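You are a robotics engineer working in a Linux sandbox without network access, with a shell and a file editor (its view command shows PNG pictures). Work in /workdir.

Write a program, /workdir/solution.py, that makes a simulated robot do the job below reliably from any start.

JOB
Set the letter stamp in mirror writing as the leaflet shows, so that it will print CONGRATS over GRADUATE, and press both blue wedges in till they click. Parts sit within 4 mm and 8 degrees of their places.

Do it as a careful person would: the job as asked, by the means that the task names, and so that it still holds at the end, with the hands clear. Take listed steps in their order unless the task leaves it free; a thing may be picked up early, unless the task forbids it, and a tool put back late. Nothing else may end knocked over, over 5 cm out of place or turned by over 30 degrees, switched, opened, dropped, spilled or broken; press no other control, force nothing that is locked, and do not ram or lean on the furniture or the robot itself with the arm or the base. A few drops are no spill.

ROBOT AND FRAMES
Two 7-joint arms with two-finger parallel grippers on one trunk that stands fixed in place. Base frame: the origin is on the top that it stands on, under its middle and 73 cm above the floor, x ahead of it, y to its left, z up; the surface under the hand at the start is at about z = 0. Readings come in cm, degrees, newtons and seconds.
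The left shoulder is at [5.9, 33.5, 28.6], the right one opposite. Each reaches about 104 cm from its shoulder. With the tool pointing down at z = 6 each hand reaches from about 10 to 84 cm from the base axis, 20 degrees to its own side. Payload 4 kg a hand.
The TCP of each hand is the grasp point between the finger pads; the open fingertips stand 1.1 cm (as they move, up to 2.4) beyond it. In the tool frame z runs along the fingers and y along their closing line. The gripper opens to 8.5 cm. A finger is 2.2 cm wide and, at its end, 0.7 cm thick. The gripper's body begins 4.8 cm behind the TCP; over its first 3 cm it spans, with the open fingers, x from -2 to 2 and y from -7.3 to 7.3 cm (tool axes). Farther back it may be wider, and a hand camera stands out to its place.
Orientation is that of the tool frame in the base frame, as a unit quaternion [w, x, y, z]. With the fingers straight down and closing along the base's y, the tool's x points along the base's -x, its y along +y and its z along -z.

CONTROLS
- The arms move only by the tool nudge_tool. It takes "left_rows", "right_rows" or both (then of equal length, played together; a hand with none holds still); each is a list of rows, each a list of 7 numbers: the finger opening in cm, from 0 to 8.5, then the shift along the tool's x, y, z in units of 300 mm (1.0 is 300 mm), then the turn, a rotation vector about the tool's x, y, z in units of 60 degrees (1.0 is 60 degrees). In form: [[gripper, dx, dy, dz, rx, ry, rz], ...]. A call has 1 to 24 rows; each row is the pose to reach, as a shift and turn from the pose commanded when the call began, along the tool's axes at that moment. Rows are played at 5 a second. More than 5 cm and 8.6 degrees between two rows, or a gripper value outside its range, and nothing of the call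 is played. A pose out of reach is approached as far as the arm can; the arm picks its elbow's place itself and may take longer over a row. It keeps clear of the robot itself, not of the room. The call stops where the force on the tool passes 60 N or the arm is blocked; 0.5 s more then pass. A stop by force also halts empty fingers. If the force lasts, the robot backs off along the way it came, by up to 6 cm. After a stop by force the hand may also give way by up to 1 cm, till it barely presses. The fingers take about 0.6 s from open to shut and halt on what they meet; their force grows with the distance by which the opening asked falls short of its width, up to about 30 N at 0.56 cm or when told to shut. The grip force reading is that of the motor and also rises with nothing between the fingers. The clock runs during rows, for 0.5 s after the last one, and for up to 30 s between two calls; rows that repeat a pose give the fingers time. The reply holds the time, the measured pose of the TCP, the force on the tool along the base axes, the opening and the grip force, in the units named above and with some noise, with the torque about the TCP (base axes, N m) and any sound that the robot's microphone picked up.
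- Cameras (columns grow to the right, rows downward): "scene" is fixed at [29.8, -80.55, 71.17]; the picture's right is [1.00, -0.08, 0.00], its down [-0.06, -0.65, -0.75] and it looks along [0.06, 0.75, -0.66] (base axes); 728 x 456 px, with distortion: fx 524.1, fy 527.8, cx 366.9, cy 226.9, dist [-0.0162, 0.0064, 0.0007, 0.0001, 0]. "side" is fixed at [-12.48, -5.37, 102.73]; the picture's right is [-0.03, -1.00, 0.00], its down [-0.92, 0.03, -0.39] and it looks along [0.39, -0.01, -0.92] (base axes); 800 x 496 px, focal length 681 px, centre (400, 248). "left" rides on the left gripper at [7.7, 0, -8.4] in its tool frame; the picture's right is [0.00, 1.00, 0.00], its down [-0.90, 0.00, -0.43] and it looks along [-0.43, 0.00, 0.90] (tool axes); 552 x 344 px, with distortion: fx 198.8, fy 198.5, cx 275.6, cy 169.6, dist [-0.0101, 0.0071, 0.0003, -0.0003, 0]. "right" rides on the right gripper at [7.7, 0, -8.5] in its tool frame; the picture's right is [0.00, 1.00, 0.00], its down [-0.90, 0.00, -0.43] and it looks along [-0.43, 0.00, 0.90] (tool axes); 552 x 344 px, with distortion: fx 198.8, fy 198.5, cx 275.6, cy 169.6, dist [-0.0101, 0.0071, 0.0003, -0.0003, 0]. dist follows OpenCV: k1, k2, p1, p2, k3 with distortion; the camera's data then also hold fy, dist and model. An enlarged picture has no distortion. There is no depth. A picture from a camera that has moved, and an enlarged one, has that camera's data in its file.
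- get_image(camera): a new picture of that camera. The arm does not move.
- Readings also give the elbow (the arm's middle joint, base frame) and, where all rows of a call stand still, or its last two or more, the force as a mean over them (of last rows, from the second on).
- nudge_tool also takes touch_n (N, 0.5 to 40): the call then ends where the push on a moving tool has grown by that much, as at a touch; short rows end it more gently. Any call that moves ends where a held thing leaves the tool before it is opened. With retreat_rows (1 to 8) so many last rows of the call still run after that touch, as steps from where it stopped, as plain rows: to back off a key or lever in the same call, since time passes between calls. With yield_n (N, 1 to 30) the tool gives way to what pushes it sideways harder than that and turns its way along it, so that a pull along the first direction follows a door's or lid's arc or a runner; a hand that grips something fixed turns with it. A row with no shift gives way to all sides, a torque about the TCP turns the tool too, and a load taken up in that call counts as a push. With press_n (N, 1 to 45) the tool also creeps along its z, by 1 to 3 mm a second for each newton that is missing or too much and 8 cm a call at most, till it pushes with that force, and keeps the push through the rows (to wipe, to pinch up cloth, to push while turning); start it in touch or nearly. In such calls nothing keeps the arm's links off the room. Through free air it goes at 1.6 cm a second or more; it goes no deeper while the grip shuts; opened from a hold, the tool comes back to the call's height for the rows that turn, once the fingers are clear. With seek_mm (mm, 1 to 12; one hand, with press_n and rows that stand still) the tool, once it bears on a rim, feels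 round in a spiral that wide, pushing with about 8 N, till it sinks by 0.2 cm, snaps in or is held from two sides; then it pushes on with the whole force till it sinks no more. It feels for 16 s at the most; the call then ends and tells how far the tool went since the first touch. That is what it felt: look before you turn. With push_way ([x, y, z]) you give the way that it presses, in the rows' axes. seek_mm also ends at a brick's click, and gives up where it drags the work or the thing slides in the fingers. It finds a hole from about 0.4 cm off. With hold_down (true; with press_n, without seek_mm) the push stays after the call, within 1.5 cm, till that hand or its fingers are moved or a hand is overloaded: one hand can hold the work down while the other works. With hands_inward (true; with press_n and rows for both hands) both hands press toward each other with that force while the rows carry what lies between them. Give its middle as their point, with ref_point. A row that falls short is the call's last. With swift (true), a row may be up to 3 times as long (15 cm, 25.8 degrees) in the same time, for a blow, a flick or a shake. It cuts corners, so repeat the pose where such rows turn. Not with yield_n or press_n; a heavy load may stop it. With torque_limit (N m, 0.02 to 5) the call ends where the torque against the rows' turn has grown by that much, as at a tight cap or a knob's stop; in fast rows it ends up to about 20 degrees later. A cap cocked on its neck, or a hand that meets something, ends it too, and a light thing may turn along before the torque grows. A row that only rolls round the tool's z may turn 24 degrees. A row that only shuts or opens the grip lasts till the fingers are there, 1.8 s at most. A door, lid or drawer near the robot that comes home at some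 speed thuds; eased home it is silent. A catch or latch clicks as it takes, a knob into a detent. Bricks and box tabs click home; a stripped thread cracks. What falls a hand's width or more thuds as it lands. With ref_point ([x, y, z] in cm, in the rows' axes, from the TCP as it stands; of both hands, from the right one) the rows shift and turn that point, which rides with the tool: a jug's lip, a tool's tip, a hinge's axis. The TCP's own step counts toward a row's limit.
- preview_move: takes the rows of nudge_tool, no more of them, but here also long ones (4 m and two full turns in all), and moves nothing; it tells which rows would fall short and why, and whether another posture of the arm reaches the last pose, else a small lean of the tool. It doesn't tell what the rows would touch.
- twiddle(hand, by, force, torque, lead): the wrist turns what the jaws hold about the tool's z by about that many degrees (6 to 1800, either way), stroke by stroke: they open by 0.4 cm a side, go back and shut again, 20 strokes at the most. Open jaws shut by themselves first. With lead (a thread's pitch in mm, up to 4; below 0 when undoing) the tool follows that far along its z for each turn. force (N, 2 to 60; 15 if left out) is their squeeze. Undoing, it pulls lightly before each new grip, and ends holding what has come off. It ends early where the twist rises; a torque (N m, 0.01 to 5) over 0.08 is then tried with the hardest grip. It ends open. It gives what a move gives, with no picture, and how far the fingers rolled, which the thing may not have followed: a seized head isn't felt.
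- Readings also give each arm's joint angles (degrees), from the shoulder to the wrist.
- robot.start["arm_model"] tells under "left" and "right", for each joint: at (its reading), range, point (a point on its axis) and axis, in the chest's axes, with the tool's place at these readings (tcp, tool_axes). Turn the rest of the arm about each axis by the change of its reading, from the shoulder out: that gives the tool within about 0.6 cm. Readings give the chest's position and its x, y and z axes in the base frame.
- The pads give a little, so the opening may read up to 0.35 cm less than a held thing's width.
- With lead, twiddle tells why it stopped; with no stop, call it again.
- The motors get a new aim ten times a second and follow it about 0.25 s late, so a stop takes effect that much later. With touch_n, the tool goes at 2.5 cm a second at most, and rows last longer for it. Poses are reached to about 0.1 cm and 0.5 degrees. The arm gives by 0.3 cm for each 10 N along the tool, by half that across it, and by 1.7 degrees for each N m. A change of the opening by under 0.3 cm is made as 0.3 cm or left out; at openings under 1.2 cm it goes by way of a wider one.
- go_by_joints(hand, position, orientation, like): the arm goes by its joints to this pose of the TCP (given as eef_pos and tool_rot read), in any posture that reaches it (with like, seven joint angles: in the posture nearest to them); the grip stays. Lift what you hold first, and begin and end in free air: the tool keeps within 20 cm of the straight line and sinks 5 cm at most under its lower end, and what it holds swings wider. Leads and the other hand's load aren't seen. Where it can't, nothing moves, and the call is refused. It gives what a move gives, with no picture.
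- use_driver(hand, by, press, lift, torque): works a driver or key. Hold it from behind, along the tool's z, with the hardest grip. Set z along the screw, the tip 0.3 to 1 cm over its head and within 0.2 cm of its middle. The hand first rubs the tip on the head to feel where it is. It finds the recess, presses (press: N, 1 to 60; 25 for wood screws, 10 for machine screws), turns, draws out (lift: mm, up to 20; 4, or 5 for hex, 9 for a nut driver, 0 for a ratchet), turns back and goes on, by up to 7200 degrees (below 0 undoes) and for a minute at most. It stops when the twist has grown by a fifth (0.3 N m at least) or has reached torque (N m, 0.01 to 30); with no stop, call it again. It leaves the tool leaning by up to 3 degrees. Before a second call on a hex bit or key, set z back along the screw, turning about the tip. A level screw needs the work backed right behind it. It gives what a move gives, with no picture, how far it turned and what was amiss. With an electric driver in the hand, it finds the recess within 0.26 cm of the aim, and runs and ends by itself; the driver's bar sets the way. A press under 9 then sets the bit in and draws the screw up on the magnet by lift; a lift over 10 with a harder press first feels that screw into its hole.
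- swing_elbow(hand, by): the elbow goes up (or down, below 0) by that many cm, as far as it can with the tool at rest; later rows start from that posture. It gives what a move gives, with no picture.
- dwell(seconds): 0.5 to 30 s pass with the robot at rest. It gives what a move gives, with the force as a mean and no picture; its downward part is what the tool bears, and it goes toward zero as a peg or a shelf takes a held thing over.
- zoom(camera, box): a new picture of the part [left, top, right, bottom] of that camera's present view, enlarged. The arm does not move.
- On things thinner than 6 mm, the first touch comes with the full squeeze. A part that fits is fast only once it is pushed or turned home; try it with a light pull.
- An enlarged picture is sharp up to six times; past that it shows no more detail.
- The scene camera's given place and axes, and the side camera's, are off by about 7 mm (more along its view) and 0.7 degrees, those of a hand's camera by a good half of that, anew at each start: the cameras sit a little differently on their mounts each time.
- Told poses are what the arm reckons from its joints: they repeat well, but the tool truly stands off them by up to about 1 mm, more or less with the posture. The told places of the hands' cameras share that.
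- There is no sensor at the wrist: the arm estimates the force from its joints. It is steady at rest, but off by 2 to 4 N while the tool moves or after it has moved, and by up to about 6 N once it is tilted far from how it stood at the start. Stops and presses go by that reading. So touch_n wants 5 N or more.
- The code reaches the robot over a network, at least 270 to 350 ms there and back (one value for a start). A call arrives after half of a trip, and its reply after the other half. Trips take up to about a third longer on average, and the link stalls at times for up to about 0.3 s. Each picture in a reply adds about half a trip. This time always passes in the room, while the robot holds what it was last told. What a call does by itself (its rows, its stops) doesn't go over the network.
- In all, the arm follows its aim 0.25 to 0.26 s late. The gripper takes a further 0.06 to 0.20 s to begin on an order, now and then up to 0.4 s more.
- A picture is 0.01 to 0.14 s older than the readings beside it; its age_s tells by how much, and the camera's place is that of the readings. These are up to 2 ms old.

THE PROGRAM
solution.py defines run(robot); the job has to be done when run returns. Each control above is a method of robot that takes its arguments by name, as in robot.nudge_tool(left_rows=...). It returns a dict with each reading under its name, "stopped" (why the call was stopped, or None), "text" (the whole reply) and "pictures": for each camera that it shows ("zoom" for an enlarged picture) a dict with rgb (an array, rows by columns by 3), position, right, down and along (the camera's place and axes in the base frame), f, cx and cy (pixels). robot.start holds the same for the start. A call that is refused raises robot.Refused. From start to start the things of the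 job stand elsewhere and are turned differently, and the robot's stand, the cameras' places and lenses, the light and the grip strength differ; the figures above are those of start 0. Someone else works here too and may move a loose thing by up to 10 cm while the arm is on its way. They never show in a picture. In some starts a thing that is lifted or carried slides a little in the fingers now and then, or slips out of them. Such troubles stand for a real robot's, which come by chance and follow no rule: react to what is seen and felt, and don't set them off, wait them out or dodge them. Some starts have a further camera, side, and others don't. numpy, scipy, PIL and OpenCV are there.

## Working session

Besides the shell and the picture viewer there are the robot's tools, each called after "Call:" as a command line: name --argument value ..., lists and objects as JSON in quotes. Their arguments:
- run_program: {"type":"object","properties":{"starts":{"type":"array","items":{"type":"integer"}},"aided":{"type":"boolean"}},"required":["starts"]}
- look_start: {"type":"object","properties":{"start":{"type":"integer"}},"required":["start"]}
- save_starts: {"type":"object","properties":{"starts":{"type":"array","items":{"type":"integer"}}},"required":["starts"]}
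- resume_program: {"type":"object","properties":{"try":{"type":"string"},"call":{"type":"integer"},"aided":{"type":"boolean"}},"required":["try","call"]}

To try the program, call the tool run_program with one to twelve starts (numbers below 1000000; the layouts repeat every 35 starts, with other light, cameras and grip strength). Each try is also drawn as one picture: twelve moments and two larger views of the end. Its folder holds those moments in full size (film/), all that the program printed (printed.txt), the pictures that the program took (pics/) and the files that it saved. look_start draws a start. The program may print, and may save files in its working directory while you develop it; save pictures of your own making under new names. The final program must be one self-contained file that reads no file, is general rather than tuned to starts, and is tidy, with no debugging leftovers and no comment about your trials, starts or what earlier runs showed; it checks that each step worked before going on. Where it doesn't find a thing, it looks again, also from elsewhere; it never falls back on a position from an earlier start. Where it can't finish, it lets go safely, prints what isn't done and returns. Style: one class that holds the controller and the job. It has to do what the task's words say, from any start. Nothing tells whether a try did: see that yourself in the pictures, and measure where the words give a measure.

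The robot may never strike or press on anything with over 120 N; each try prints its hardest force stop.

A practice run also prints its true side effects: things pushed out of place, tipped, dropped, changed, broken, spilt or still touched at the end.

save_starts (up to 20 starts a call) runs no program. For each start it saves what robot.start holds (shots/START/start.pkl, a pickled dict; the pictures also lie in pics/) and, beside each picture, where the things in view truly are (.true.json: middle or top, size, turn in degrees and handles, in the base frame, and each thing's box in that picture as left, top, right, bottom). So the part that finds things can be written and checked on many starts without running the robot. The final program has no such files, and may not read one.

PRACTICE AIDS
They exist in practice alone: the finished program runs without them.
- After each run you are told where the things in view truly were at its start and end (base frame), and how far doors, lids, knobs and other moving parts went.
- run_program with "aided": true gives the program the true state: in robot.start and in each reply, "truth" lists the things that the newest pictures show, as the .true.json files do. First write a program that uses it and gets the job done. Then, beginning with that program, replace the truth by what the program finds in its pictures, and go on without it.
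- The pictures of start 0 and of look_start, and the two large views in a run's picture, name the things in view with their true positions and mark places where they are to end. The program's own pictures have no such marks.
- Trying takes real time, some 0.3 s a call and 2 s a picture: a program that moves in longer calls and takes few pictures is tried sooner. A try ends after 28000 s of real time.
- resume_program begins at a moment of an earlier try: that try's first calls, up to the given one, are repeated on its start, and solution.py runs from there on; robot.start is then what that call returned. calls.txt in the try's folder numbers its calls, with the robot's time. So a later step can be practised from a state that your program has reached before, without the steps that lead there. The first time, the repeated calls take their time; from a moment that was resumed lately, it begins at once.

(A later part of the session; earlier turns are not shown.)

```bash
cd /workdir && cat src/c_see.py
```

```text
    # ------------------------------------------------------------------ pictures

    def look(self, hand, point=None, radius=3.0):
        """A picture from the hand's camera: all of it, or enlarged round a point."""
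        size, corner = PICTURE, np.zeros(2)
        if point is not None:
            lens = self.lens[hand]
            local = apply(inv(self.tool(hand) @ self.mount[hand]), point)
            size = PICTURE * np.clip(2 * radius * lens['f'] / local[2] / PICTURE[1], 1 / 6, 1)
            centre = local[:2] / local[2] * lens['f'] + (lens['cx'], lens['cy'])
            corner = np.clip(centre - size / 2, 0, PICTURE - size)
        box = [int(round(v)) for v in (*corner, *(corner + size))]
        reply = self.robot.zoom(camera=hand, box=box)
        return self.develop(hand, reply['pictures']['zoom'], self.state[hand + '_grip_width'])

    def develop(self, hand, picture, opening):
        """Balances a picture's colours, splits it into layers and marks where the fingers hide it."""
        rgb = cv2.GaussianBlur(picture['rgb'].astype(np.float32), (0, 0), 0.8)
        if hand not in self.white:
            self.white[hand] = self.find_white(rgb)
        rgb /= self.white[hand]
        red, green, blue = rgb.transpose(2, 0, 1)
        logs = cv2.GaussianBlur(np.log(rgb + 8), (0, 0), picture['f'] / 800)
        glare = np.minimum(logs[..., 0] - logs[..., 2] - 0.15, 0)
        face = logs[..., 1] - 0.75 * logs[..., 2] + 1.5 * glare
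        tool = self.camera_pose(picture) @ inv(self.told_mount[hand])
        view = SimpleNamespace(
            hand=hand, tool=tool, pose=tool @ self.mount[hand], rgb=rgb,
            f=picture['f'], centre=np.array([picture['cx'], picture['cy']]) - 0.5,
            layers=np.stack([300 * face, blue, 2.5 * ((red + blue) / 2 - green),
                             150 * (blue - red) / (rgb.mean(2) + 60), 150 * np.log(blue + 30)]),
            clear=np.ones(green.shape, np.uint8))
        for low, high in hand_boxes(opening)[:8]:
            self.hide(view, tool, low, high)
        view.clear = cv2.erode(view.clear, np.ones((7, 7), np.uint8), borderValue=0)
        return view

    def hide(self, view, pose, low, high):
        """Takes what a box covers out of a picture."""
        corners = self.project(view, apply(pose, list(itertools.product(*zip(low, high)))))
        cv2.fillConvexPoly(view.clear, cv2.convexHull(corners.astype(np.int32)), 0)

    @staticmethod
    def camera_pose(picture):
        axes = np.stack([picture['right'], picture['down'], picture['along']], 1)
        return frame(picture['position'], Rotation.from_matrix(axes).as_rotvec(degrees=True))

    @staticmethod
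    def find_white(rgb):
        """The colour cast, from the grey and white things in a picture."""
        pixels = rgb[(rgb[..., 1] > 60) & (rgb[..., 1] < 235)]
        tints = np.log((pixels + 6) / (pixels[:, 1:2] + 6))
        white = np.median(tints[abs(tints[:, 0] - tints[:, 2]) < 0.25], 0)
        for _ in range(3):
            white = np.median(tints[norm(tints - white, axis=1) < 0.1], 0)
        return np.exp(white)

    @staticmethod
    def project(view, points, pose=None):
        local = apply(inv(view.pose if pose is None else pose), points)
        return local[..., :2] / np.maximum(local[..., 2:], 0.1) * view.f + view.centre

    def sample(self, view, points):
        """The colours at an array of points in the room; NaN where they are hidden."""
        pixels = self.project(view, points).astype(np.float32)
        colours = cv2.remap(view.rgb, pixels, None, cv2.INTER_LINEAR)
        colours[cv2.remap(view.clear, pixels, None, cv2.INTER_NEAREST) == 0] = np.nan
        return colours

    @staticmethod
    def tints(colours):
        """How pink, how blue and how warm colours are, whatever their brightness."""
        red, green, blue = np.moveaxis(np.log(np.maximum(colours, 0) + 12), -1, 0)
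        lit = np.clip(colours.max(-1) / 25 - 1, 0, 1)
        return (np.clip(((red + blue) / 2 - green - 0.03) / 0.08, 0, 1) * lit * (blue - red < 0.25),
                np.clip((blue - red - 0.3) / 0.3, 0, 1) * lit * (red + blue - 2 * green > -0.4),
                red - blue)

    # ------------------------------------------------------------------ fitting shapes to edges

    def outline(self, kind, eye):
        """The edges of a thing that show from the point eye, all in the thing's frame."""
        if kind == 'holder':
            return self.holder_edges()
        body, layer = (WEDGE_BODY, BLUENESS) if kind == WEDGE else (TILE_BODY, PINKNESS)
        facing = body.equations[:, :3] @ unit(eye) + body.equations[:, 3] / norm(eye) > 0.15
        edges = []
        for face, corner in zip(*np.nonzero(facing[:, None] & ~facing[body.neighbors])):
            inner, start, end = body.points[np.roll(body.simplices[face], -corner)]
            edges.append(edge(start, end, unit(start - inner), layer, 0.12))
        if kind == WEDGE and unit(eye)[2] > 0.3:
            for start, end in itertools.pairwise(np.array([(1, 1, 1), (-1, 1, 1), (-1, -1, 1), (1, -1, 1), (1, 1, 1)])):
                outward = (start + end) / 2 * (1, 1, 0)
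                if outward @ unit(eye - start * WEDGE_HALF) > 0.15:
                    edges.append(edge(start * WEDGE_HALF, end * WEDGE_HALF, outward, SHADE, 0.12))
        if kind in GLYPHS and unit(eye)[2] > 0.3:
            x, y, dx, dy = GLYPHS[kind].rim.T
            wall_shows = -dy * (eye[0] - x) + dx * (eye[1] - y) > 0
            z, zero = np.where(wall_shows, TILE_HALF[2], LETTER_TOP), np.zeros(len(x))
            edges.append(np.c_[x, y, z, dx, dy, zero, dy, -dx, zero, zero + FACE_TINT])
        return np.vstack(edges)

    @staticmethod
    def face(letter, eye):
        """The pattern of light and dark that a raised letter makes on its tile, seen from the point eye."""
        smear = np.linspace(-0.5, 0.5, 5)[:, None, None] * (LETTER_TOP - TILE_HALF[2]) * eye[:2] / max(eye[2], 1)
        pixels = np.float32(100 * (FACE[:, :2] + smear) + (89.5, 119.5))
        ink = cv2.remap(GLYPHS[letter].ink, pixels, None, cv2.INTER_LINEAR).max(0)
        return unit(ink.mean() - ink)

    def holder_edges(self):
        """The holder's rim and the rims of the slots, as far as these are empty."""
        (length, width, _), (end, half) = HOLDER_HALF, SLOT_HALF
        edges = []
        for s in (1, -1):
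            edges += [edge((1 - length, s * width, 0), (length - 1, s * width, 0), (0, s, 0), BLUE, 0.3),
                      edge((s * length, 1 - width, 0), (s * length, width - 1, 0), (s, 0, 0), BLUE, 0.2)]
        for y, count in zip(ROW_Y, self.filled):
            free = end - count * (2 * TILE_HALF[0]) - (0.8 if count else 0.1)
            for s in (1, -1):
                if free > 1 - end:
                    edges.append(edge((0.1 - end, y + s * half, 0), (free, y + s * half, 0), (0, -s, 0), BLUE, 0.2))
                if count == 0 or (s < 0 and free > -end):
                    edges.append(edge((s * end, y - 1.1, 0), (s * end, y + 1.1, 0), (-s, 0, 0), BLUE, 0.15))
        return np.vstack(edges)

    def find_edges(self, view, kind, pose, reach):
        """Searches across each edge of a thing, so many cm to either side, for the picture's edge."""
        eye = apply(inv(pose), view.pose[:3, 3])
        edges = self.outline(kind, eye)
        points, layer = edges[:, :3], edges[:, 9].astype(int)
        pixels, along, across = (self.project(view, apply(pose, points + 0.01 * way))
                                 for way in (0, edges[:, 3:6], edges[:, 6:9]))
        along = unit(along - pixels)
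        normal = along[:, ::-1] * (1, -1)
        normal *= np.sign(np.sum(normal * (across - pixels), 1))[:, None]
        scale = view.f / norm(eye)
        span = max(reach * scale, 1.5)
        steps = np.arange(-np.ceil(span) - 1.5, np.ceil(span) + 1.6, 0.5)
        probes = (pixels[:, None, None] + normal[:, None, None] * steps[:, None, None]
                  + along[:, None, None] * np.array([[-1.5], [0], [1.5]]))
        where = [np.broadcast_to(layer[:, None, None], probes.shape[:3]), probes[..., 1], probes[..., 0]]
        profile = ndimage.map_coordinates(view.layers, where, order=1).mean(2)
        seen = ndimage.map_coordinates(view.clear, [pixels[:, 1], pixels[:, 0]], order=0) > 0
        fall = (profile[:, :-4] - profile[:, 4:]) * np.exp(-0.5 * (steps[2:-2] / span / 1.5) ** 2)
        fall[layer == SHADE] = abs(fall[layer == SHADE])
        best, each = np.argmax(fall[:, 1:-1], 1) + 1, np.arange(len(fall))
        before, peak, after = (fall[each, best + k] for k in (-1, 0, 1))
        offset = steps[best + 2] + np.clip((before - after) / np.minimum(before - 2 * peak + after, -1e-6), -2, 2) / 4
        weight = np.clip(peak / 4 - 1, 0, 1) * seen
        for k in set(layer[seen]):
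            weight[layer == k] *= np.clip(3 * peak[layer == k] / max(np.median(peak[seen & (layer == k)]), 1), 0, 1)
        close = abs(offset) < max(0.045 * scale, 0.8)
        return SimpleNamespace(points=points, pixels=pixels + normal * offset[:, None], normal=normal,
                               weight=weight, span=span, seen=seen.mean(),
                               support=np.sum(weight * close) / max(seen.sum(), 20))

    def misfit(self, view, found, pose, camera=None):
        return np.sum((self.project(view, apply(pose, found.points), camera) - found.pixels) * found.normal, 1)

    @staticmethod
    def solve(residuals, size, finds):
        """Robust least squares; the residuals are those of the edges found, then those of the priors."""
        weight = np.concatenate([found.weight for found in finds])
        span = np.concatenate([np.full(len(found.weight), found.span) for found in finds])
        start = residuals(np.zeros(size))
        slope = np.stack([residuals(step) - start for step in 1e-3 * np.eye(size)], 1) / 1e-3
        step, trust = np.zeros(size), np.ones(len(start))
        for _ in range(6):
            error = (start + slope @ step)[:len(weight)]
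            trust[:len(weight)] = np.sqrt(weight / (1 + (3 * error / span) ** 2)) / (0.5 + span / 4)
            step = np.linalg.lstsq(slope * trust[:, None], -start * trust, rcond=None)[0]
        return step

    def fit(self, views, kind, pose, spread, reaches=(0.25, 0.15, 0.08, 0.05), anchor=None):
        """Fits a thing's pose to pictures; it is expected within spread (cm, degrees) of the anchor."""
        back = inv(pose if anchor is None else anchor)
        for reach in reaches:
            finds = [self.find_edges(view, kind, pose, reach) for view in views]

            def residuals(step):
                moved = pose @ frame(step[:3], step[3:])
                errors = [self.misfit(view, found, moved) for view, found in zip(views, finds)]
                return np.concatenate(errors + [twist(back @ moved) / spread])

            step = self.solve(residuals, 6, finds)
            pose = pose @ frame(step[:3], step[3:])
        finds = [self.find_edges(view, kind, pose, 0.12) for view in views]
        scores = [found.support for found in finds] + [self.likeness(view, kind, pose) for view in views if kind in GLYPHS]
        return SimpleNamespace(kind=kind, pose=pose, score=np.mean(scores), seen=np.mean([found.seen for found in finds]))

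    def likeness(self, view, letter, pose):
        """How well a tile at this pose shows its letter, from -1 to 1; from behind, how blank its back is."""
        eye = apply(inv(pose), view.pose[:3, 3])
        facing = unit(eye)[2]
        pixels = self.project(view, apply(pose, FACE * (1, 1, 1 if facing > 0 else -0.85)))
        face = ndimage.map_coordinates(view.layers[FACE_TINT], pixels.T[::-1], order=1)
        if facing > 0.3:
            return unit(face - face.mean()) @ self.face(letter, eye)
        return max(0.75 - face.std() / 60, 0) if facing < -0.3 else 0.6

    # ------------------------------------------------------------------ finding things

    def spots(self, view, centre, radius):
        """Pink and blue patches of a part's size, level with the centre, as (is it blue, point), nearest first."""
        cell = CELL if radius > 20 else 0.1
        points = lattice(*[np.arange(-radius, radius, cell)] * 2, [0])[:, :, 0] + centre
        found = []
        for blue, tint in enumerate(self.tints(self.sample(view, points))[:2]):
            tint = ndimage.gaussian_filter(np.nan_to_num(tint), 0.7 / cell)
            peaks = (tint > 0.35) & (tint == ndimage.maximum_filter(tint, round(2 / cell)))
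            found += [(bool(blue), point) for point in points[peaks]]
        return sorted(found, key=lambda spot: norm(spot[1] - centre))

    def guess_letters(self, view, point):
        """The likeliest letters and poses for a tile near a point, by matching its face."""
        scale = view.f / norm(view.pose[:3, 3] - point)
        image = np.pad(cv2.GaussianBlur(view.layers[FACE_TINT], (0, 0), 0.05 * scale), 1, 'edge')
        tilts = [(0, 0, 0)] + [(14 * np.cos(a), 14 * np.sin(a), 0) for a in np.radians(range(0, 360, 60))]
        poses = [frame(point, tilt) @ frame(turn=(0, 0, yaw)) for tilt in tilts for yaw in range(0, 180, 10)]
        shifts = apply(view.pose, lattice(*[np.linspace(-0.66, 0.66, 12)] * 2, [0]).reshape(-1, 3)) - view.pose[:3, 3]
        pixels = (np.array([self.project(view, apply(pose, FACE)) for pose in poses])[:, None]
                  + (self.project(view, point + shifts) - self.project(view, point))[:, None])
        pixels = np.clip(pixels + 1.5, 0, np.array(image.shape[::-1]) - 1).astype(np.int32)
        faces = image[pixels[..., 1], pixels[..., 0]]
        faces = unit(faces - faces.mean(-1, keepdims=True))
        guesses = []
        eyes = [apply(inv(pose), view.pose[:3, 3]) for pose in poses]
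        for letter in GLYPHS:
            for s in (1,) if letter in SYMMETRIC else (1, -1):
                match = np.einsum('ijk,ik->ij', faces, [self.face(letter, eye * (s, s, 1))[::s] for eye in eyes])
                i, j = np.unravel_index(np.argmax(match), match.shape)
                guesses.append((match[i, j], letter, frame(shifts[j]) @ poses[i] @ np.diag((s, s, 1, 1))))
        return [guess[1:] for guess in sorted(guesses, key=lambda guess: -guess[0])[:4]]

    def identify(self, view, blue, point):
        """The part that best explains the patch at a point."""
        if blue:
            guesses = [(WEDGE, frame(point, (0, 0, yaw))) for yaw in range(0, 180, 20)]
        else:
            guesses = self.guess_letters(view, point)
        fits = []
        for kind, pose in guesses:
            level = frame(point, (0, 0, np.degrees(np.arctan2(pose[1, 0], pose[0, 0]))))
            reaches = (0.5, 0.35) * blue + (0.25, 0.15, 0.08, 0.05)
            fits.append(self.fit([view], kind, pose, (1, 1, 0.15, 6, 6, 30), reaches, level))
        part = max(fits, key=lambda part: part.score)
        ray, excess = part.pose[:3, 3] - view.pose[:3, 3], part.pose[2, 3] - point[2]
        part.pose[:3, 3] -= ray / ray[2] * (excess - np.clip(excess, -0.35, 0.2))
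        return part

    def match_holder(self, view):
        """The holder in a wide picture, by its light frame, its dark slots and its blue triangles."""
        x, y = np.moveaxis(abs(lattice(np.arange(-10.4, 10.5, 0.4), np.arange(-5.2, 5.3, 0.4))), -1, 0)
        inside = (x < HOLDER_HALF[0]) & (y < HOLDER_HALF[1])
        slots = (x < SLOT_HALF[0]) & (abs(y - ROW_Y[0]) < SLOT_HALF[1])
        pattern = cv2.GaussianBlur(np.float32(0.5 * inside - slots), (0, 0), 0.7)
        ground = lattice(*[np.arange(-48, 48, 0.4)] * 2, [0])[:, :, 0]
        guesses = []
        for yaw in range(0, 180, 5):
            points = apply(frame((30, view.pose[1, 3], HOLDER_TOP), (0, 0, yaw)), ground)
            colours = self.sample(view, points)
            pink, blue, _ = self.tints(colours)
            light = np.float32(colours[..., 2] * (1 - 0.7 * pink) * (1 - 0.7 * blue))
            light[np.isnan(light)] = np.nanmedian(light)
            light += np.random.default_rng(0).normal(0, 3, light.shape)
            match = cv2.matchTemplate(light, pattern, cv2.TM_CCOEFF_NORMED)
            i, j = np.unravel_index(np.argmax(match), match.shape)
            guesses.append((match[i, j], frame(points[i + len(x) // 2, j + len(x[0]) // 2], (0, 0, yaw))))
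        pose = max(guesses, key=lambda guess: guess[0])[1]
        pose = max((pose, pose @ frame(turn=(0, 0, 180))), key=lambda turned: self.triangles(view, turned))
        return self.fit([view], 'holder', pose, (1, 1, 0.2, 1, 1, 5), (0.7, 0.5, 0.3, 0.2, 0.1))

    def triangles(self, view, pose):
        """Above 0 if the picture shows the triangles where this pose of the holder has them."""
        marks = lattice(TRIANGLE_X + np.linspace(-0.6, 0.6, 7), np.linspace(-1.4, 1.4, 15), [0]).reshape(-1, 3)
        ends = [apply(pose, (marks + (0, y, 0)) * (s, 1, 1)) for s in (1, -1) for y in ROW_Y]
        cool = -self.tints(self.sample(view, np.array(ends)))[2]
        contrast = np.sort(cool, 1)[:, -6] - np.median(cool, 1)
        return np.nansum((np.minimum(contrast, 0.25) - 0.1) * (1, 1, -1, -1))
```

```bash
cd /workdir && cat src/d_survey.py src/z_run.py src/dev_base.py src/dev_run.py src/dev_res.py src/dev_t.py; cat sub.py lg.py seg.py nc.py
```

```text
    # ------------------------------------------------------------------ surveying the table

    def overlook(self, hand, x, y):
        """A wide picture of the table from above the point (x, y), or None."""
        self.opening[hand] = WIDE
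        return self.look(hand) if self.travel(hand, upright((x, y, 28), 90 * SIDE[hand])) else None

    def survey(self):
        """Finds the holder, the free room, the cameras' true places and the parts."""
        for hand in SIDE:
            x, y, z = self.aim[hand][:3, 3]
            self.move(hand, frame((min(38 - x, 0), 0, max(28 - z, 0))) @ self.aim[hand], 4.5)
            self.active = hand
            self.use(None)
        views = [self.overlook(hand, 33, y * side) for hand, side in SIDE.items() for y in STATIONS[::-1]]
        views = [view for view in views if view]
        self.find_holder(views)
        self.map_room(views)
        for hand in ('right', 'left'):
            self.calibrate(hand)
            for view in views:
                view.pose = view.tool @ self.mount[view.hand]
            self.map_room(views)
            for y in STATIONS:
                self.scan(self.overlook(hand, 33, y * SIDE[hand]))
        if +self.missing():
            self.take_stock(self.holder.pose[:3, 3])

    def find_holder(self, views=()):
        """Finds the holder in the pictures, else in new ones from one place after another."""
        fresh = (self.overlook(hand, x, y * side) for x in (33, 24) for y in (-2, 14, 30) for hand, side in SIDE.items())
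        for batch in itertools.chain([views], ([view] for view in fresh if view)):
            fits = [holder for holder in map(self.match_holder, batch) if holder.score > 0.8 and holder.seen > 0.4]
            if fits:
                self.holder = max(fits, key=lambda holder: holder.score * holder.seen)
                return
        raise Trouble('the holder was not found')

    def map_room(self, views):
        """Works out the distance to the things at the back of the table and to the robot's columns."""
        x, y = TABLE[..., 0], TABLE[..., 1]
        corners = apply(self.holder.pose, lattice(*[(-v, v) for v in HOLDER_HALF + 0.5]).reshape(-1, 3) - (0, 0, 0.75))
        table = np.zeros(x.shape, bool)
        for view in views:
            colours = cv2.GaussianBlur(self.sample(view, TABLE), (5, 5), 1)
            pink, blue, warm = self.tints(colours)
            patches = ndimage.label((warm > 0.62 * np.median(warm[warm > 0.15])) | (pink > 0.3) | (blue > 0.3))[0]
            table |= (patches > 0) & (np.bincount(patches.ravel())[patches] * CELL ** 2 > 40)
            middle = (x > 18) & (x < 38) & (abs(y) < 30) & (warm < 0.15)
            if middle.sum() * CELL ** 2 > 100:
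                patches = ndimage.label(warm < np.median(warm[middle]) + 0.045)[0]
                table |= np.isin(patches, patches[middle & (patches > 0)])
            eye = view.pose[:3, 3]
            shadow = eye + (corners - eye) * (eye[2] / (eye[2] - corners[:, 2:])) - TABLE[0, 0]
            mask = np.zeros(x.shape, np.uint8)
            table |= cv2.fillConvexPoly(mask, cv2.convexHull(np.int32(shadow[:, 1::-1] / CELL)), 1) > 0
        across = y[0, table[(x[:, 0] > 15) & (x[:, 0] < 33)].mean(0) > 0.6]
        behind = ~table & (x > 33) & (y > across.min() + 2) & (y < across.max() - 2)
        blocked = ndimage.binary_opening(behind, np.ones((11, 11)))
        patches = ndimage.label(blocked)[0]
        blocked = np.logical_or.accumulate(blocked & np.isin(patches, patches[x > 58]), 0)
        self.blocked = blocked
        height = (blocked * np.maximum(TUB_HEIGHT, LEAFLET_SLOPE * CELL * np.cumsum(blocked, 0)))[::2, ::2, None]
        x, y, z = x[::2, ::2, None], y[::2, ::2, None], np.arange(0, 44, 2 * CELL)
        room = ndimage.distance_transform_edt(z >= height, 2 * CELL) - TUB_FLARE * np.minimum(z / TUB_HEIGHT, 1)
        for column in self.shoulder.values():
            room = np.minimum(room, np.hypot(x - 6, y - column[1]) - 4.7)
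        self.room = np.minimum(room, np.hypot(x, y) - np.where(z < 6, 5, 6.5))

    def calibrate(self, hand):
        """Finds how the camera truly sits on the hand, from pictures of the holder from all sides."""
        self.opening[hand] = WIDE
        views = []
        for roll, lean, offset in CALIBRATION_VIEWS:
            polar = self.to_polar(hand, upright(self.holder.pose[:3, 3], 0))
            pose = self.from_polar(hand, (*polar[:3], roll, 0, 0)) @ frame(turn=(0, lean, 0)) @ frame(offset)
            if (len(views) < 6 and self.reach(hand, pose) > 0 and min(self.clearance([pose], WIDE)) > 1
                    and self.travel(hand, pose)):
                view = self.look(hand, self.holder.pose[:3, 3], 9)
                holder = self.match_holder(view)
                if holder.score > 0.8:
                    if views and norm(holder.pose[:3, 3] - self.holder.pose[:3, 3]) > 1.5:
                        views = []
                    views.append((view, holder.pose))
                    self.holder = holder
        if len(views) < 4:
            raise Trouble(f'the {hand} camera could not be calibrated')
        first = views[0][1]
        views = [(view, pose if pose[:3, 0] @ first[:3, 0] > 0 else pose @ frame(turn=(0, 0, 180))) for view, pose in views]
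        finds = [self.find_edges(view, 'holder', pose, 0.1) for view, pose in views]
        if sum(self.triangles(view, pose) for view, pose in views) < 0:
            first = first @ frame(turn=(0, 0, 180))
            finds = [self.find_edges(view, 'holder', pose @ frame(turn=(0, 0, 180)), 0.1) for view, pose in views]
        mount, holder = self.told_mount[hand], first
        for span in (40, 10, 4, 2):
            def residuals(step):
                camera, pose = mount @ frame(step[:3], step[3:6]), holder @ frame(step[6:9], step[9:])
                errors = [self.misfit(view, found, pose, view.tool @ camera) for (view, _), found in zip(views, finds)]
                return np.concatenate(errors + [twist(inv(self.told_mount[hand]) @ camera) / 0.5])

            for found in finds:
                found.span = span
            step = self.solve(residuals, 12, finds)
            mount, holder = mount @ frame(step[:3], step[3:6]), holder @ frame(step[6:9], step[9:])
        self.mount[hand], self.holder.pose = mount, holder

    def on_holder(self, point):
        return all(abs(apply(inv(self.holder.pose), point)[:2]) < HOLDER_HALF[:2])

    def on_table(self, point):
        """Whether a loose part could lie on the table at this point."""
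        i, j = np.clip((point[:2] - TABLE[0, 0, :2]) / CELL, 0, np.array(TABLE.shape[:2]) - 1).astype(int)
        return not self.blocked[i, j] and norm(point[:2]) > 6.5 and not self.on_holder(point)

    def missing(self):
        """How many parts of each kind are still needed but not on the list; below 0 it has too many."""
        needed = Counter(kind for kinds, count in zip(KINDS, self.filled) for kind in kinds[count:])
        needed.subtract(part.kind for part in self.parts)
        return needed

    def take_stock(self, point):
        """Looks over the table again, beginning near a point, till no part is missing."""
        stations = [(hand, x, y * side) for hand, side in SIDE.items() for x in (33, 23) for y in (-11, *STATIONS)]
        stations.sort(key=lambda station: np.hypot(station[1] - point[0], station[2] - point[1])
                      + 25 * (station[0] != self.active) + 30 * (station[1] < 30))
        for station in stations:
            view = self.overlook(*station)
            if view:
                if not self.track_holder(view):
                    self.find_holder([view])
                    view = self.overlook(*station)
                for blue, spot in self.scan(view):
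                    self.study(blue, spot)
                if not +self.missing():
                    return

    def track_holder(self, view):
        """Measures the holder's pose anew, if it is in view; tells whether it is still about there."""
        holder = self.fit([view], 'holder', self.holder.pose, (1, 1, 0.1, 0.3, 0.3, 3), (0.4, 0.2, 0.1, 0.06))
        if holder.score > 0.75 and holder.seen > 0.3:
            self.holder.pose = holder.pose
        return holder.score > 0.75 or holder.seen < 0.3

    def scan(self, view):
        """Brings the list of the parts on the table up to date with a wide picture; returns the doubtful spots."""
        if view is None:
            return []
        eye, doubts = view.pose[:3, 3], []
        for part in self.parts:
            place = part.pose[:3, 3]
            colours = self.sample(view, place + lattice(*[np.linspace(-0.8, 0.8, 5)] * 2, [0])[:, :, 0])
            if (not self.on_holder(place) and norm(place - eye) < 1.4 * eye[2]
                    and self.tints(colours)[part.kind == WEDGE].mean() < 0.25):
                self.forget([part])
            elif self.missing()[part.kind] < 0:
                part.score = min(part.score, FAIR)
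        for blue, point in self.spots(self.without_known(view), np.r_[eye[:2], 1], 48):
            known = self.parts_at(point)
            if self.on_table(point) and norm(point - eye) < 1.6 * eye[2] and not any(part.score > SURE for part in known):
                self.note(self.examine(view.hand, blue, point))
                clear = any(part.score > FAIR for part in self.parts_at(point)) and (known or not blue)
                if not clear and norm(point - eye) < 1.4 * eye[2]:
                    doubts.append((blue, point))
        return doubts

    def without_known(self, view, point=None):
        """Takes the parts that are surely known out of a picture, but for one at the point; returns the picture."""
        for part in self.parts:
            if part.score > SURE and (point is None or 1.4 < norm(part.pose[:3, 3] - point) < 6):
                self.hide(view, part.pose, -half_size(part.kind) - 0.05, half_size(part.kind) + 0.05)
        return view

    def examine(self, hand, blue, point):
        """The part of that colour which lies nearest to the point in an enlarged picture, or None."""
        view = self.without_known(self.look(hand, point), point)
        spots = [spot for spot in self.spots(view, np.r_[point[:2], 1], 6) if spot[0] == blue]
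        return self.identify(view, *spots[0]) if spots and norm(spots[0][1][:2] - point[:2]) < 1.8 else None

    def circle(self, point):
        """Enlarged pictures of a point from up to three sides."""
        options = [(hand, yaw, upright(point, yaw) @ frame((height - 3, 0, -height)))
                   for hand in SIDE for yaw in range(0, 360, 30) for height in (7, 12)]
        costs = [self.effort(hand, [pose], WIDE) + 2 * (hand != self.active) + pose[2, 3] / 10 for hand, _, pose in options]
        views = {}
        for k in np.argsort(costs):
            hand, yaw, pose = options[k]
            if costs[k] < np.inf and len(views) < 3 and all(80 < (yaw - other) % 360 < 280 for other in views):
                self.use(hand)
                self.opening[hand] = WIDE
                if self.in_reach(hand, self.route(hand, pose) or [pose]) and self.travel(hand, pose):
                    views[yaw] = self.without_known(self.look(hand, point), point)
        return list(views.values())

    def study(self, blue, point):
        """Finds out from several sides what lies at a point, and how: face up or fallen over."""
        views = self.circle(point)
        if not views:
            return
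        self.forget([part for part in self.parts_at(point) if not self.on_holder(point)])
        kind = WEDGE if blue else max(GLYPHS, key=self.missing().__getitem__)
        fits = []
        for floor in HOLDER_TOP + np.array((-SLOT_DEPTH, 0, 1.1)) if self.on_holder(point) else [0.2]:
            level = [self.identify(view, blue, np.r_[point[:2], floor + TILE_HALF[2]]) for view in views]
            guesses = [(part.kind, part.pose) for part in level]
            guesses += [(kind, frame((*point[:2], floor + extent(kind, rest)[2]), (0, 0, yaw)) @ rest)
                        for rest in RESTS[1:] for yaw in range(0, 360, 20)]
            fits += [self.fit(views, *guess, np.repeat((0.5, 6), 3), (0.6, 0.4, 0.2)) for guess in guesses]
        fits.sort(key=lambda part: -part.score)
        self.note(max((self.fit(views, part.kind, part.pose, np.repeat((0.5, 6), 3)) for part in fits[:12]),
                      key=lambda part: part.score + 0.03 * face_up(part.pose)))

    def parts_at(self, point):
        return [part for part in self.parts if norm(part.pose[:3, 3] - point) < 1.4]

    def note(self, part):
        """Keeps a part on the list, unless a better view of it is there."""
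        if part is not None and part.score > DOUBTFUL and part.seen > 0.55:
            same = self.parts_at(part.pose[:3, 3])
            if all(old.score < part.score for old in same):
                self.forget(same)
                self.parts.append(part)

    def forget(self, parts):
        self.parts = [part for part in self.parts if not any(part is other for other in parts)]

    # ------------------------------------------------------------------ checking the holder

    def place(self, row, index):
        """The pose of a row's tile, counted from the first letter; the wedge comes after the last."""
        x = WEDGE_X if KINDS[row][index] == WEDGE else SLOT_HALF[0] - TILE_HALF[0] - index * PITCH
        return self.holder.pose @ frame((x, ROW_Y[row], TILE_HALF[2] - SLOT_DEPTH))

    def seated(self, view, row, index):
        """The part that belongs at a place, if the picture shows it there, down and the right way round."""
        kind, target = KINDS[row][index], self.place(row, index)
        part = max((self.fit([view], kind, target @ frame((x, 0, 0)), (0.3, 0.2, 0.01, 0.3, 0.3, 5))
                    for x in (0, 0.3, -0.3)), key=lambda fit: fit.score)
        error = abs(twist(inv(target) @ part.pose))
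        if kind == WEDGE:
            blue = np.nanmean(self.tints(self.sample(view, apply(part.pose, [FACE * (0.6, 0.8, 0.85)])))[1])
            return part if blue > 0.5 and all(error[[0, 1, 5]] < (0.4, 0.25, 7)) else None
        rivals = [self.likeness(view, letter, part.pose @ frame(turn=(0, 0, turn))) for letter in GLYPHS for turn in (0, 180)]
        slant = 1 - unit(view.pose[:3, 3] - target[:3, 3])[2]
        reads = self.likeness(view, kind, part.pose) > max(rivals) - 0.04 - 0.3 * slant
        play = 0.3 if KINDS[row][index + 1] == WEDGE else 0.5
        return part if reads and part.score > DOUBTFUL and all(error[[0, 1, 5]] < (play, 0.17, 4)) else None

    def hang_over_holder(self):
        """Takes a hand's camera to where it looks down on the holder; returns that hand."""
        options = [(hand, self.holder.pose @ upright((0, 0, height), yaw) @ frame((-6, 0, 0)))
                   for hand in SIDE for yaw in (90, 270) for height in (12, 17)]
        costs = [self.effort(hand, [pose], WIDE) + (hand != self.active) + pose[2, 3] / 10 for hand, pose in options]
        for k in np.argsort(costs):
            hand, pose = options[k]
            self.opening[hand] = WIDE
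            if costs[k] < np.inf and self.travel(hand, pose):
                return hand
        raise Trouble('no hand gets over the holder')

    def inspect_holder(self):
        """Counts the parts that sit in their places, and lists whatever else lies on the holder."""
        hand = self.hang_over_holder()
        view = self.look(hand, self.holder.pose[:3, 3], 7)
        if not self.track_holder(view):
            self.find_holder()
            hand = self.hang_over_holder()
            view = self.look(hand, self.holder.pose[:3, 3], 7)
            require(self.track_holder(view), 'the holder is not where it was seen')
        self.forget(self.strays())
        found = []
        for row, kinds in enumerate(KINDS):
            parts = [self.seated(view, row, index) for index in range(len(kinds))]
            for index in range(self.filled[row]):
                parts[index] = parts[index] or self.seated(self.look(hand, self.place(row, index)[:3, 3]), row, index)
            if not self.locked[row]:
                self.filled[row] = (parts + [None]).index(None)
                self.parts += filter(None, parts[self.filled[row]:])
            found += filter(None, parts)
            for index, part in enumerate(parts):
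                if part or self.locked[row]:
                    half = half_size(kinds[index])
                    self.hide(view, part.pose if part else self.place(row, index), -half - (0.1, 0.1, 0), half + 0.1)
        studied = []
        for _ in range(2):
            for blue, point in self.spots(self.without_known(view), apply(self.holder.pose, (0, 0, 1.2)), 11):
                if self.on_holder(point) and all(norm(point - other) > 0.8 for other in studied):
                    studied.append(point)
                    self.study(blue, point)
        return len(found)



def run(robot):
    StampSetter(robot).run()


import pickle, time
from PIL import Image
LOG=open('log.txt','w',buffering=1)
def log(*a): print(*[np.round(x,2).tolist() if isinstance(x,np.ndarray) else round(float(x),3) if isinstance(x,float) else x for x in a],file=LOG)
def brief(t): return None if t is None else '%s %s s%.2f v%.2f'%(t.kind,np.round(twist(t.pose),2).tolist(),t.score,t.seen)
class Quit(Exception): pass
class Dev(StampSetter):
    n=0
    def develop(self,hand,p,opening):
        self.n+=1
        pickle.dump(dict({k:v for k,v in p.items() if k!='rgb'},hand=hand,opening=opening,mount=self.told_mount[hand],cal=self.mount[hand],filled=list(self.filled),holder=self.holder and self.holder.pose),open('v%03d.pkl'%self.n,'wb'))
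        log('view',self.n,hand,'f',p['f'])
        return super().develop(hand,p,opening)
    def play(self,hand,poses,**kw):
        ok=super().play(hand,poses,**kw); s=self.state
        log('play',hand,len(poses),ok,'t',s['clock'],'at',np.array(s[hand+'_eef_pos']),'err',twist(inv(poses[-1])@self.tool(hand)),'F',s[hand+'_wrist_force'],'w',s[hand+'_grip_width'],s['stopped'],kw or '',*[l for l in s['text'].split('\n') if not l.startswith(('left','right','chest','clock','head'))],*((np.round(s[hand+'_joint angles']),) if len(poses)>4 else ()))
        return ok
    def identify(self,*a):
        t=super().identify(*a); log('ident_' if self.quiet else 'identify',brief(t)); return t
    def match_holder(self,v):
        t=super().match_holder(v); log('match',brief(t),self.triangles(v,t.pose)); return t
    def calibrate(self,hand):
        super().calibrate(hand); log('cal',hand,twist(inv(self.told_mount[hand])@self.mount[hand]),brief(self.holder))
    def park(self,hand):
        w=self.wound(hand); super().park(hand); log('PARKED','WOUND' if w else '',hand,self.state['clock'],np.round(self.state[hand+'_joint angles']),np.array(self.state[hand+'_eef_pos']))
    def snap(self):
        k=self.robot.start.get('clock'); d={k:v for k,v in self.__dict__.items() if k not in('robot','state','room')}; d['room']=self.room.astype(np.float16)
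        return d
    def survey(self):
        super().survey(); pickle.dump(self.snap(),open('survey.pkl','wb')); log('SURVEY',''.join(sorted(p.kind[0] for p in self.parts)),min(p.score for p in self.parts))
    def advance(self,row):
        kind=(*KINDS[row],'press')[self.filled[row]]
        log('FILL',row,kind,'t',self.state['clock']); pickle.dump(dict(self.snap(),room=None),open('fill%d%d.pkl'%(row,self.filled[row]),'wb')); t=time.time(); super().advance(row); log('DONE',kind,time.time()-t)
    def inspect_holder(self):
        log('INSPECT',list(self.filled)); self.insp=True
        try: n=super().inspect_holder()
        finally: self.insp=False
        log('INSPECTED',n,list(self.filled),[brief(p) for p in self.strays()]); return n
    insp=False
    def study(self,blue,point):
        log('STUDY',blue,point,dict(+self.missing())); t=time.time(); self.quiet=True
        try: super().study(blue,point)
        finally: self.quiet=False
        log('STUDIED',[(round(float(f.score),2),int(np.argmax([(f.pose@inv(r))[2,2] for r in RESTS]))) for f in self.fits[-12:]],brief(max(self.fits[-12:],key=lambda f:f.score)),'%.0fs'%(time.time()-t))
    quiet=False
    def choose(self,kind,target):
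        t=time.time(); p=super().choose(kind,target); log('PLAN','direct' if p.goal is target else 'RELAY',p.hand,brief(p.part) if hasattr(p.part,'seen') else p.part.kind,'cost',p.cost,'grip',twist(p.grip@DOWN_),'open',p.opening,'slack',self.slack,'rest',turn_of(p.rest),'%.1fs'%(time.time()-t)); return p
    def feasible(self,p):
        ok=super().feasible(p)
        if not ok: log('INFEASIBLE',p.hand,p.cost,twist(p.grip@DOWN_))
        return ok
    def in_reach(self,hand,*a):
        r=self.robot; outer=self
        class W:
            Refused=r.Refused
            def preview_move(s,**k):
                try: o=r.preview_move(**k)
                except r.Refused as e: log('REFUSED',str(e)[:200]); raise
                if 'fall short' in o['text']: log('PREVIEW',o['text'][:400].replace('\n',' / '))
                return o
        self.robot=W()
        try: return super().in_reach(hand,*a)
        finally: self.robot=r
    fits=[]
    def fit(self,*a,**k):
        self.last=super().fit(*a,**k); self.fits=self.fits[-30:]+[self.last]; return self.last
    def check_grip(self):
        g=self.held.grip; self.fits=[]
        try: super().check_grip()
        finally:
            b=max(self.fits[3:],key=lambda f:f.score); P=self.tool(self.held.hand)@inv(g)
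            log('grip',self.held.kind,twist(g@inv(self.held.grip)),'tight',max(f.score for f in self.fits[:3]),'loose',b.score,twist(inv(P)@b.pose))
    def track_holder(self,v):
        H=self.holder.pose; ok=super().track_holder(v); log('holder',ok,twist(inv(H)@self.last.pose),self.last.score,self.last.seen); return ok
    def seated(self,view,row,index):
        self.fits=[]; ok=super().seated(view,row,index); b=max(self.fits,key=lambda f:f.score)
        if not self.insp or index<self.filled[row] or ok: log('seat' if self.insp else 'is_set',bool(ok),b.kind,twist(inv(self.place(row,index))@b.pose)[[0,1,5]],b.score)
        return ok
    def take_stock(self,p):
        log('STOCK',dict(+self.missing())); super().take_stock(p); log('STOCKED',dict(+self.missing()),''.join(sorted(p.kind[0] for p in self.parts)))
    def press_wedge(self,row):
        super().press_wedge(row); log('PRESSED',self.n)
    troubles=0
    def report(self,t):
        log('TROUBLE',t,'t',self.state['clock']); self.troubles+=1; print(int(self.state['clock']),t)
        self.look(self.active); log('troubleview',self.n)
        pickle.dump(self.snap(),open('trouble%d.pkl'%self.troubles,'wb'))
        if self.troubles>self.limit: raise Quit
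    limit=14
DOWN_=frame(turn=(0,180,0))
def guard(f):
    import traceback
    try: f()
    except Quit: print('quit')
    except Trouble as t: print('trouble',t)
    except Exception as e: log(traceback.format_exc()); print('CRASH',repr(e)[:150],[x.name for x in traceback.extract_tb(e.__traceback__)][-3:])
def run(robot):
    guard(Dev(robot).run)
def resume(robot,R,pk):
    d=Dev.__new__(Dev); d.robot=robot; d.state=dict(robot.start); d.slack=0
    d.__dict__.update(pickle.load(open('/workdir/runs/'+R+'/survey.pkl','rb'))); room=d.room
    d.__dict__.update(pickle.load(open('/workdir/runs/'+R+'/'+pk+'.pkl','rb'))); d.room=room.astype(float); d.n=0; d.troubles=0
    d.aim={h:d.tool(h) for h in SIDE}
    if not hasattr(d,'lens'): d.lens={h:dict(f=198.8,cx=275.6,cy=169.6) for h in SIDE}
    pickle.dump(d.snap(),open('survey.pkl','wb'))
    return d
def run(robot):
    d=resume(robot,'022_start33','trouble2')
    def go():
        d.recover(); d.set_row(1); print(d.inspect_holder())
    guard(go)
def sub(f,a,b):
    f='/workdir/src/'+f; s=open(f).read(); assert s.count(a)==1,(f,a,s.count(a)); open(f,'w').write(s.replace(a,b))
def method(f,name,new):
    import re
    f='/workdir/src/'+f; s=open(f).read()
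    m=re.search(r'(    @staticmethod\n)?    def %s\(.*?(?=\n    (def |@|# ---)|\Z)'%name,s,re.S); assert m,name
    open(f,'w').write(s[:m.start()]+new.strip('\n')+'\n'+s[m.end():] if new else s[:m.start()]+s[m.end()+1:])
import sys,re
for d in sys.argv[1:]:
    print('==',d); out=''
    for l in open(d+'/log.txt'):
        w=l.split()
        if not w: continue
        if w[0]=='DROP': out+='\nDROP %s %s:'%(w[1],w[2])
        elif w[0]=='TROUBLE' and 'dropped' not in l: out+=' !%s!'%' '.join(w[1:-2]).replace('the letter ','')
        elif w[0]=='STUDIED':
            L=eval(l[8:l.index(')]')+2].replace('np.float64','')); L.sort(reverse=True); b=L[0]; alt=[x for x in L if x[1]!=b[1] and (x[1]%5==0 or b[1]%5==0 or (x[1]-b[1])%2)]
            out+=' study(%s r%d %.2f%s z%s)'%(l[l.index(')]')+3:].split()[0],b[1],b[0],'/%.2f'%alt[0][0] if alt else '',re.findall(r'\] \w+ \[[^,]*, [^,]*, ([^,]*),',l)[0])
        elif w[0]=='PLAN' and w[1]=='RELAY': out+=' relay(%s%s)'%(w[3],'' if '[0.0, 0.0, 0.0]' in l[l.index('rest'):].replace('-0.0','0.0') else ' roll')
        elif w[0]=='INSPECTED': out+=' [%s]'%''.join(w[1:4])
        elif w[0]=='is_set' and w[1]=='True': out+=' '+w[2][0]
        elif w[0]=='PRESSED': out+=' PRESSED'
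    print(out)
import sys,re
def short(l):
    l=re.sub(r' err \[([^,]*), ([^,]*), ([^,]*),[^\]]*\]',r' e(\1,\2,\3)',l); l=re.sub(r' \[(-?\d+\.0, ){6}-?\d+\.0\]$','',l)
    return l.replace('play ','').replace(' None','').replace(', ',',').replace('True ','').replace("{'touch_n': ",'{')[:150]
d,pat,k,a,b=sys.argv[1:6]
L=open('runs/'+d+'/log.txt').read().split('\n')
i=[i for i,l in enumerate(L) if re.search(pat,l)][int(k)]
for l in L[i-int(a):i+int(b)+1]: print(short(l))
import sys,re
for d in sys.argv[1:]:
    L=open(d+'/log.txt').read().split('\n')
    for i,l in enumerate(L):
        if l.startswith('TROUBLE') and ('not caught' in l or 'not lifted' in l):
            p=[x for x in L[:i] if x.startswith('PLAN')][-1]; k=p.split()[3]
            a=[x for x in L[:i] if x.startswith('identify')][-1]; b=[x for x in L[i:] if x.startswith(('identify '+k,'STUDIED'))][0]
            print(d[5:],l[8:30],p.split()[1],re.search(r'grip \[.*?\] open \S+',p)[0].replace(' ',''),re.search(r' w \S+',L[i-1])[0],'\n    ',a[9:].replace(' ',''),'->',b[-55:].replace(' ',''))
```

```bash
cd /workdir && ls runs | tail -12 && python3 lg.py runs/024_* && python3 nc.py runs/024_* runs/022_* runs/020_*
```

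```text
022_start33
022_start34
022_start58
023_start33
024_start117
024_start39
024_start59
024_start61
024_start68
024_start71
024_start82
024_start90
== runs/024_start117
 C O N G R A relay(T) T S [8[8,0]] w PRESSED G relay(R) R A D U A !T was not caught between the fingers! [15[9,6]] T E [17[9,8]] w PRESSED [18[9,9]]
== runs/024_start39
 relay(C) C O relay(N) N G R A T !S is not where it was seen! [7[7,0]] S [8[8,0]] w PRESSED G R A D U A T E [17[9,8]] [18[9,9]]
== runs/024_start59
 C O !N is not where it was seen! [2[2,0]] N G R A T S [8[8,0]] w PRESSED relay(G) G R A D U A relay(T) T E [17[9,8]] !a wedge was not caught between the fingers! [17[9,8]] study(wedge r5 0.77/0.71 z0.92) [17[9,8]] relay(wedge roll) study(wedge r3 0.80/0.72 z1.1) [17[9,8]] relay(wedge roll) study(wedge r0 0.96/0.61 z1.07) [17[9,8]] w PRESSED [18[9,9]]
== runs/024_start61
 C O N G R A T S [8[8,0]] w PRESSED G R A D U relay(A) A T E [17[9,8]] w PRESSED [18[9,9]]
== runs/024_start68
 C O N G R A T S [8[8,0]] w PRESSED G R A relay(D) D U A T E [17[9,8]] w PRESSED [18[9,9]]
== runs/024_start71
 C O N G R A T relay(S) S [8[8,0]] w PRESSED G R A relay(D) D !U did not get to its place! [13[9,4]] study(U r2 0.66 z1.55) relay(U roll) study(U r0 0.93/0.53 z1.05) U A relay(T) T E [17[9,8]] relay(wedge) [17[9,8]] !a wedge was not caught between the fingers! [17[9,8]] study(wedge r3 0.77/0.72 z1.07) [17[9,8]] relay(wedge roll) study(wedge r0 0.93/0.67 z1.03) [17[9,8]] [18[9,9]]
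== runs/024_start82
 C O N G R A relay(T) T S [8[8,0]] w PRESSED G relay(R) R A D U A T E [17[9,8]] w PRESSED [18[9,9]]
== runs/024_start90
 C O !N did not get to its place! [2[2,0]] study(N r5 0.85/0.59 z0.99) relay(N roll) !N did not get to its place! [2[2,0]] study(N r3 0.66/0.48 z1.21) relay(N roll) study(N r3 0.74/0.44 z1.24) relay(N roll) study(N r0 0.81/0.44 z1.08) N G R A T S [8[8,0]] !G was not caught between the fingers! [9[9,0]] G R A D U A relay(T) T E [17[9,8]] !a wedge is not in its place! study(wedge r0 0.84/0.68 z2.21) [17[9,8]] study(wedge r0 0.85/0.73 z2.21) [17[9,8]] !no way was found to grip a wedge! study(wedge r0 0.74/0.47 z2.24) [17[9,8]] study(wedge r0 0.77/0.60 z2.25) [17[9,8]] !no way was found to grip a wedge! study(wedge r0 0.73/0.60 z2.27) [17[9,8]] study(wedge r0 0.74/0.64 z2.28) [17[9,8]] !no way was found to grip a wedge! study(wedge r0 0.75/0.64 z2.27) [17[9,8]] study(wedge r0 0.74/0.60 z2.26) [17[9,8]] !no way was found to grip a wedge! study(wedge r0 0.63/0.58 z2.22) [17[9,8]] study(wedge r0 0.74/0.57 z2.27) [17[9,8]] !no way was found to grip a wedge! study(wedge r0 0.73/0.51 z2.26) [17[9,8]] study(wedge r0 0.76/0.64 z2.26) [17[9,8]] relay(wedge) [17[9,8]] !a wedge can not be set as it is held! [17[9,8]] [17[9,8]] w PRESSED [18[9,9]]
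024_start117 the letter T was not c direct grip[-0.8,0.0,2.65,0.0,-12.0,0.0]open3.3  w 0.0 
     T[27.26,41.59,1.13,1.83,-0.21,128.7]s0.86v1.00 -> yT[33.2,40.81,0.95,0.12,1.83,128.96]s0.91v1.00
024_start59 a wedge was not caught direct grip[-0.5,0.0,2.53,0.0,-0.0,0.0]open3.3  w 0.0 
     wedge[19.7,-33.01,1.03,-11.55,4.51,4.44]s0.78v1.00 -> [19.73,-35.62,1.11,-10.98,0.71,14.02]s0.82v1.00
024_start71 a wedge was not caught direct grip[-0.5,0.0,2.53,0.0,-0.0,0.0]open3.3  w 0.0 
     wedge[30.76,20.93,1.2,1.33,15.11,128.0]s0.75v1.00 -> ge[29.92,20.22,1.08,-2.99,3.13,130.2]s0.94v1.00
024_start90 the letter G was not c direct grip[-0.3,0.0,2.53,0.0,-0.0,0.0]open3.3  w 0.0 
     G[47.63,-17.94,0.71,-0.31,-0.3,-13.4]s0.95v1.00 -> G[48.53,-8.37,0.65,-0.8,0.28,-18.49]s0.97v1.00
022_start30 the letter C was not c direct grip[-0.3,0.0,2.53,0.0,-0.0,180.0]open3.3  w 0.0 
     C[18.89,-1.84,1.07,-0.49,0.57,-79.06]s0.95v1.00 -> C[18.62,-4.89,1.06,0.52,0.26,-80.54]s0.96v1.00
022_start33 the letter D was not l RELAY grip[-2.47,-0.0,0.9,-109.58,-0.0,142.8]open3.3  w 0.0 
     T[26.09,16.33,0.97,0.83,-19.02,-144.62]s0.32v1.00 -> 20.48,16.28,1.14,0.92,0.22,132.63]s0.86v1.0032s
```

```bash
cd /workdir && cat off.py && grep -h "^identify wedge" runs/024_*/log.txt runs/022_*/log.txt | awk '{print $(NF-1)}' | sort | uniq -c
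```

```text
import sys,pickle,time,glob,os,subprocess
from PIL import Image
subprocess.run('cd src; cat a_head.py b_move.py c_see.py d_survey.py $(ls e_*.py 2>/dev/null) > ../core.py',shell=True)
exec(compile(open('core.py').read(),'core.py','exec'))
np.set_printoptions(precision=2,suppress=True,linewidth=200)
def brief(t): return None if t is None else '%s %s s%.2f v%.2f'%(t.kind,np.round(twist(t.pose),2).tolist(),t.score,t.seen)
def mk(d,survey=True):
    s=StampSetter.__new__(StampSetter); s.white={}; s.mount={}; s.told_mount={}; s.filled=[0,0]; s.dir=d; s.parts=[]; s.held=None; s.active=None
    s.files=sorted(glob.glob(d+'/pics/*_zoom.png'),key=lambda f:int(os.path.basename(f).split('_')[0]))
    s.shoulder={'left':np.array([5.9,33.5,28.6]),'right':np.array([5.9,-33.5,28.6])}
    if survey and os.path.exists(d+'/survey.pkl'): s.__dict__.update(pickle.load(open(d+'/survey.pkl','rb')))
    return s
def ld(s,n,cal=True):
    p=pickle.load(open(s.dir+'/v%03d.pkl'%n,'rb')); p['rgb']=np.array(Image.open(s.files[n-1]).convert('RGB'))
    h=p['hand']; s.told_mount[h]=p['mount']
    if cal or h not in s.mount: s.mount[h]=p['cal']
    s.filled=p['filled']; v=s.develop(h,p,p['opening']); v.meta=p; return v
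def draw(s,v,*ts,k=1):
    im=cv2.resize(v.meta['rgb'],None,fx=k,fy=k,interpolation=cv2.INTER_CUBIC)
    for t in ts:
        f=s.find_edges(v,t.kind,t.pose,.12)
        for u,w in zip((s.project(v,apply(t.pose,f.points))+.5)*k,f.weight): cv2.circle(im,(int(u[0]),int(u[1])),k//2,(0,255,0) if w>.5 else (255,0,0),-1)
    return im
def grid(ims,cols,out='v/a.png',w=None):
    if w: ims=[cv2.resize(im,(w,im.shape[0]*w//im.shape[1]),interpolation=cv2.INTER_AREA) for im in ims]
    H=max(i.shape[0] for i in ims); W=max(i.shape[1] for i in ims); A=np.zeros((H*((len(ims)+cols-1)//cols),W*cols,3),np.uint8)
    for k,im in enumerate(ims): A[k//cols*H:k//cols*H+im.shape[0],k%cols*W:k%cols*W+im.shape[1]]=im
    Image.fromarray(A).save(out)
def mapim(s,views):
    with np.errstate(all='ignore'):
        cs=np.array([s.sample(v,TABLE) for v in views]); d=np.array([norm(TABLE-v.pose[:3,3],axis=-1) for v in views]); d[np.isnan(cs[...,0])]=1e9
    im=np.nan_to_num(np.take_along_axis(cs,d.argmin(0)[None,...,None],0)[0]).clip(0,255).astype(np.uint8)
    b=s.blocked; im[b&~ndimage.binary_erosion(b)]=(255,0,0)
    return im[::-1,::-1].copy()
      1 s0.68
      1 s0.74
      1 s0.75
      2 s0.76
      2 s0.77
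      1 s0.78
      4 s0.82
      1 s0.83
      2 s0.84
      2 s0.85
      1 s0.87
      2 s0.88
      1 s0.89
      1 s0.90
      6 s0.91
      1 s0.92
      3 s0.93
      7 s0.94
      2 s0.95
      1 s0.96
      6 s0.97
      3 s0.98
     12 s0.99
     27 s1.00
```

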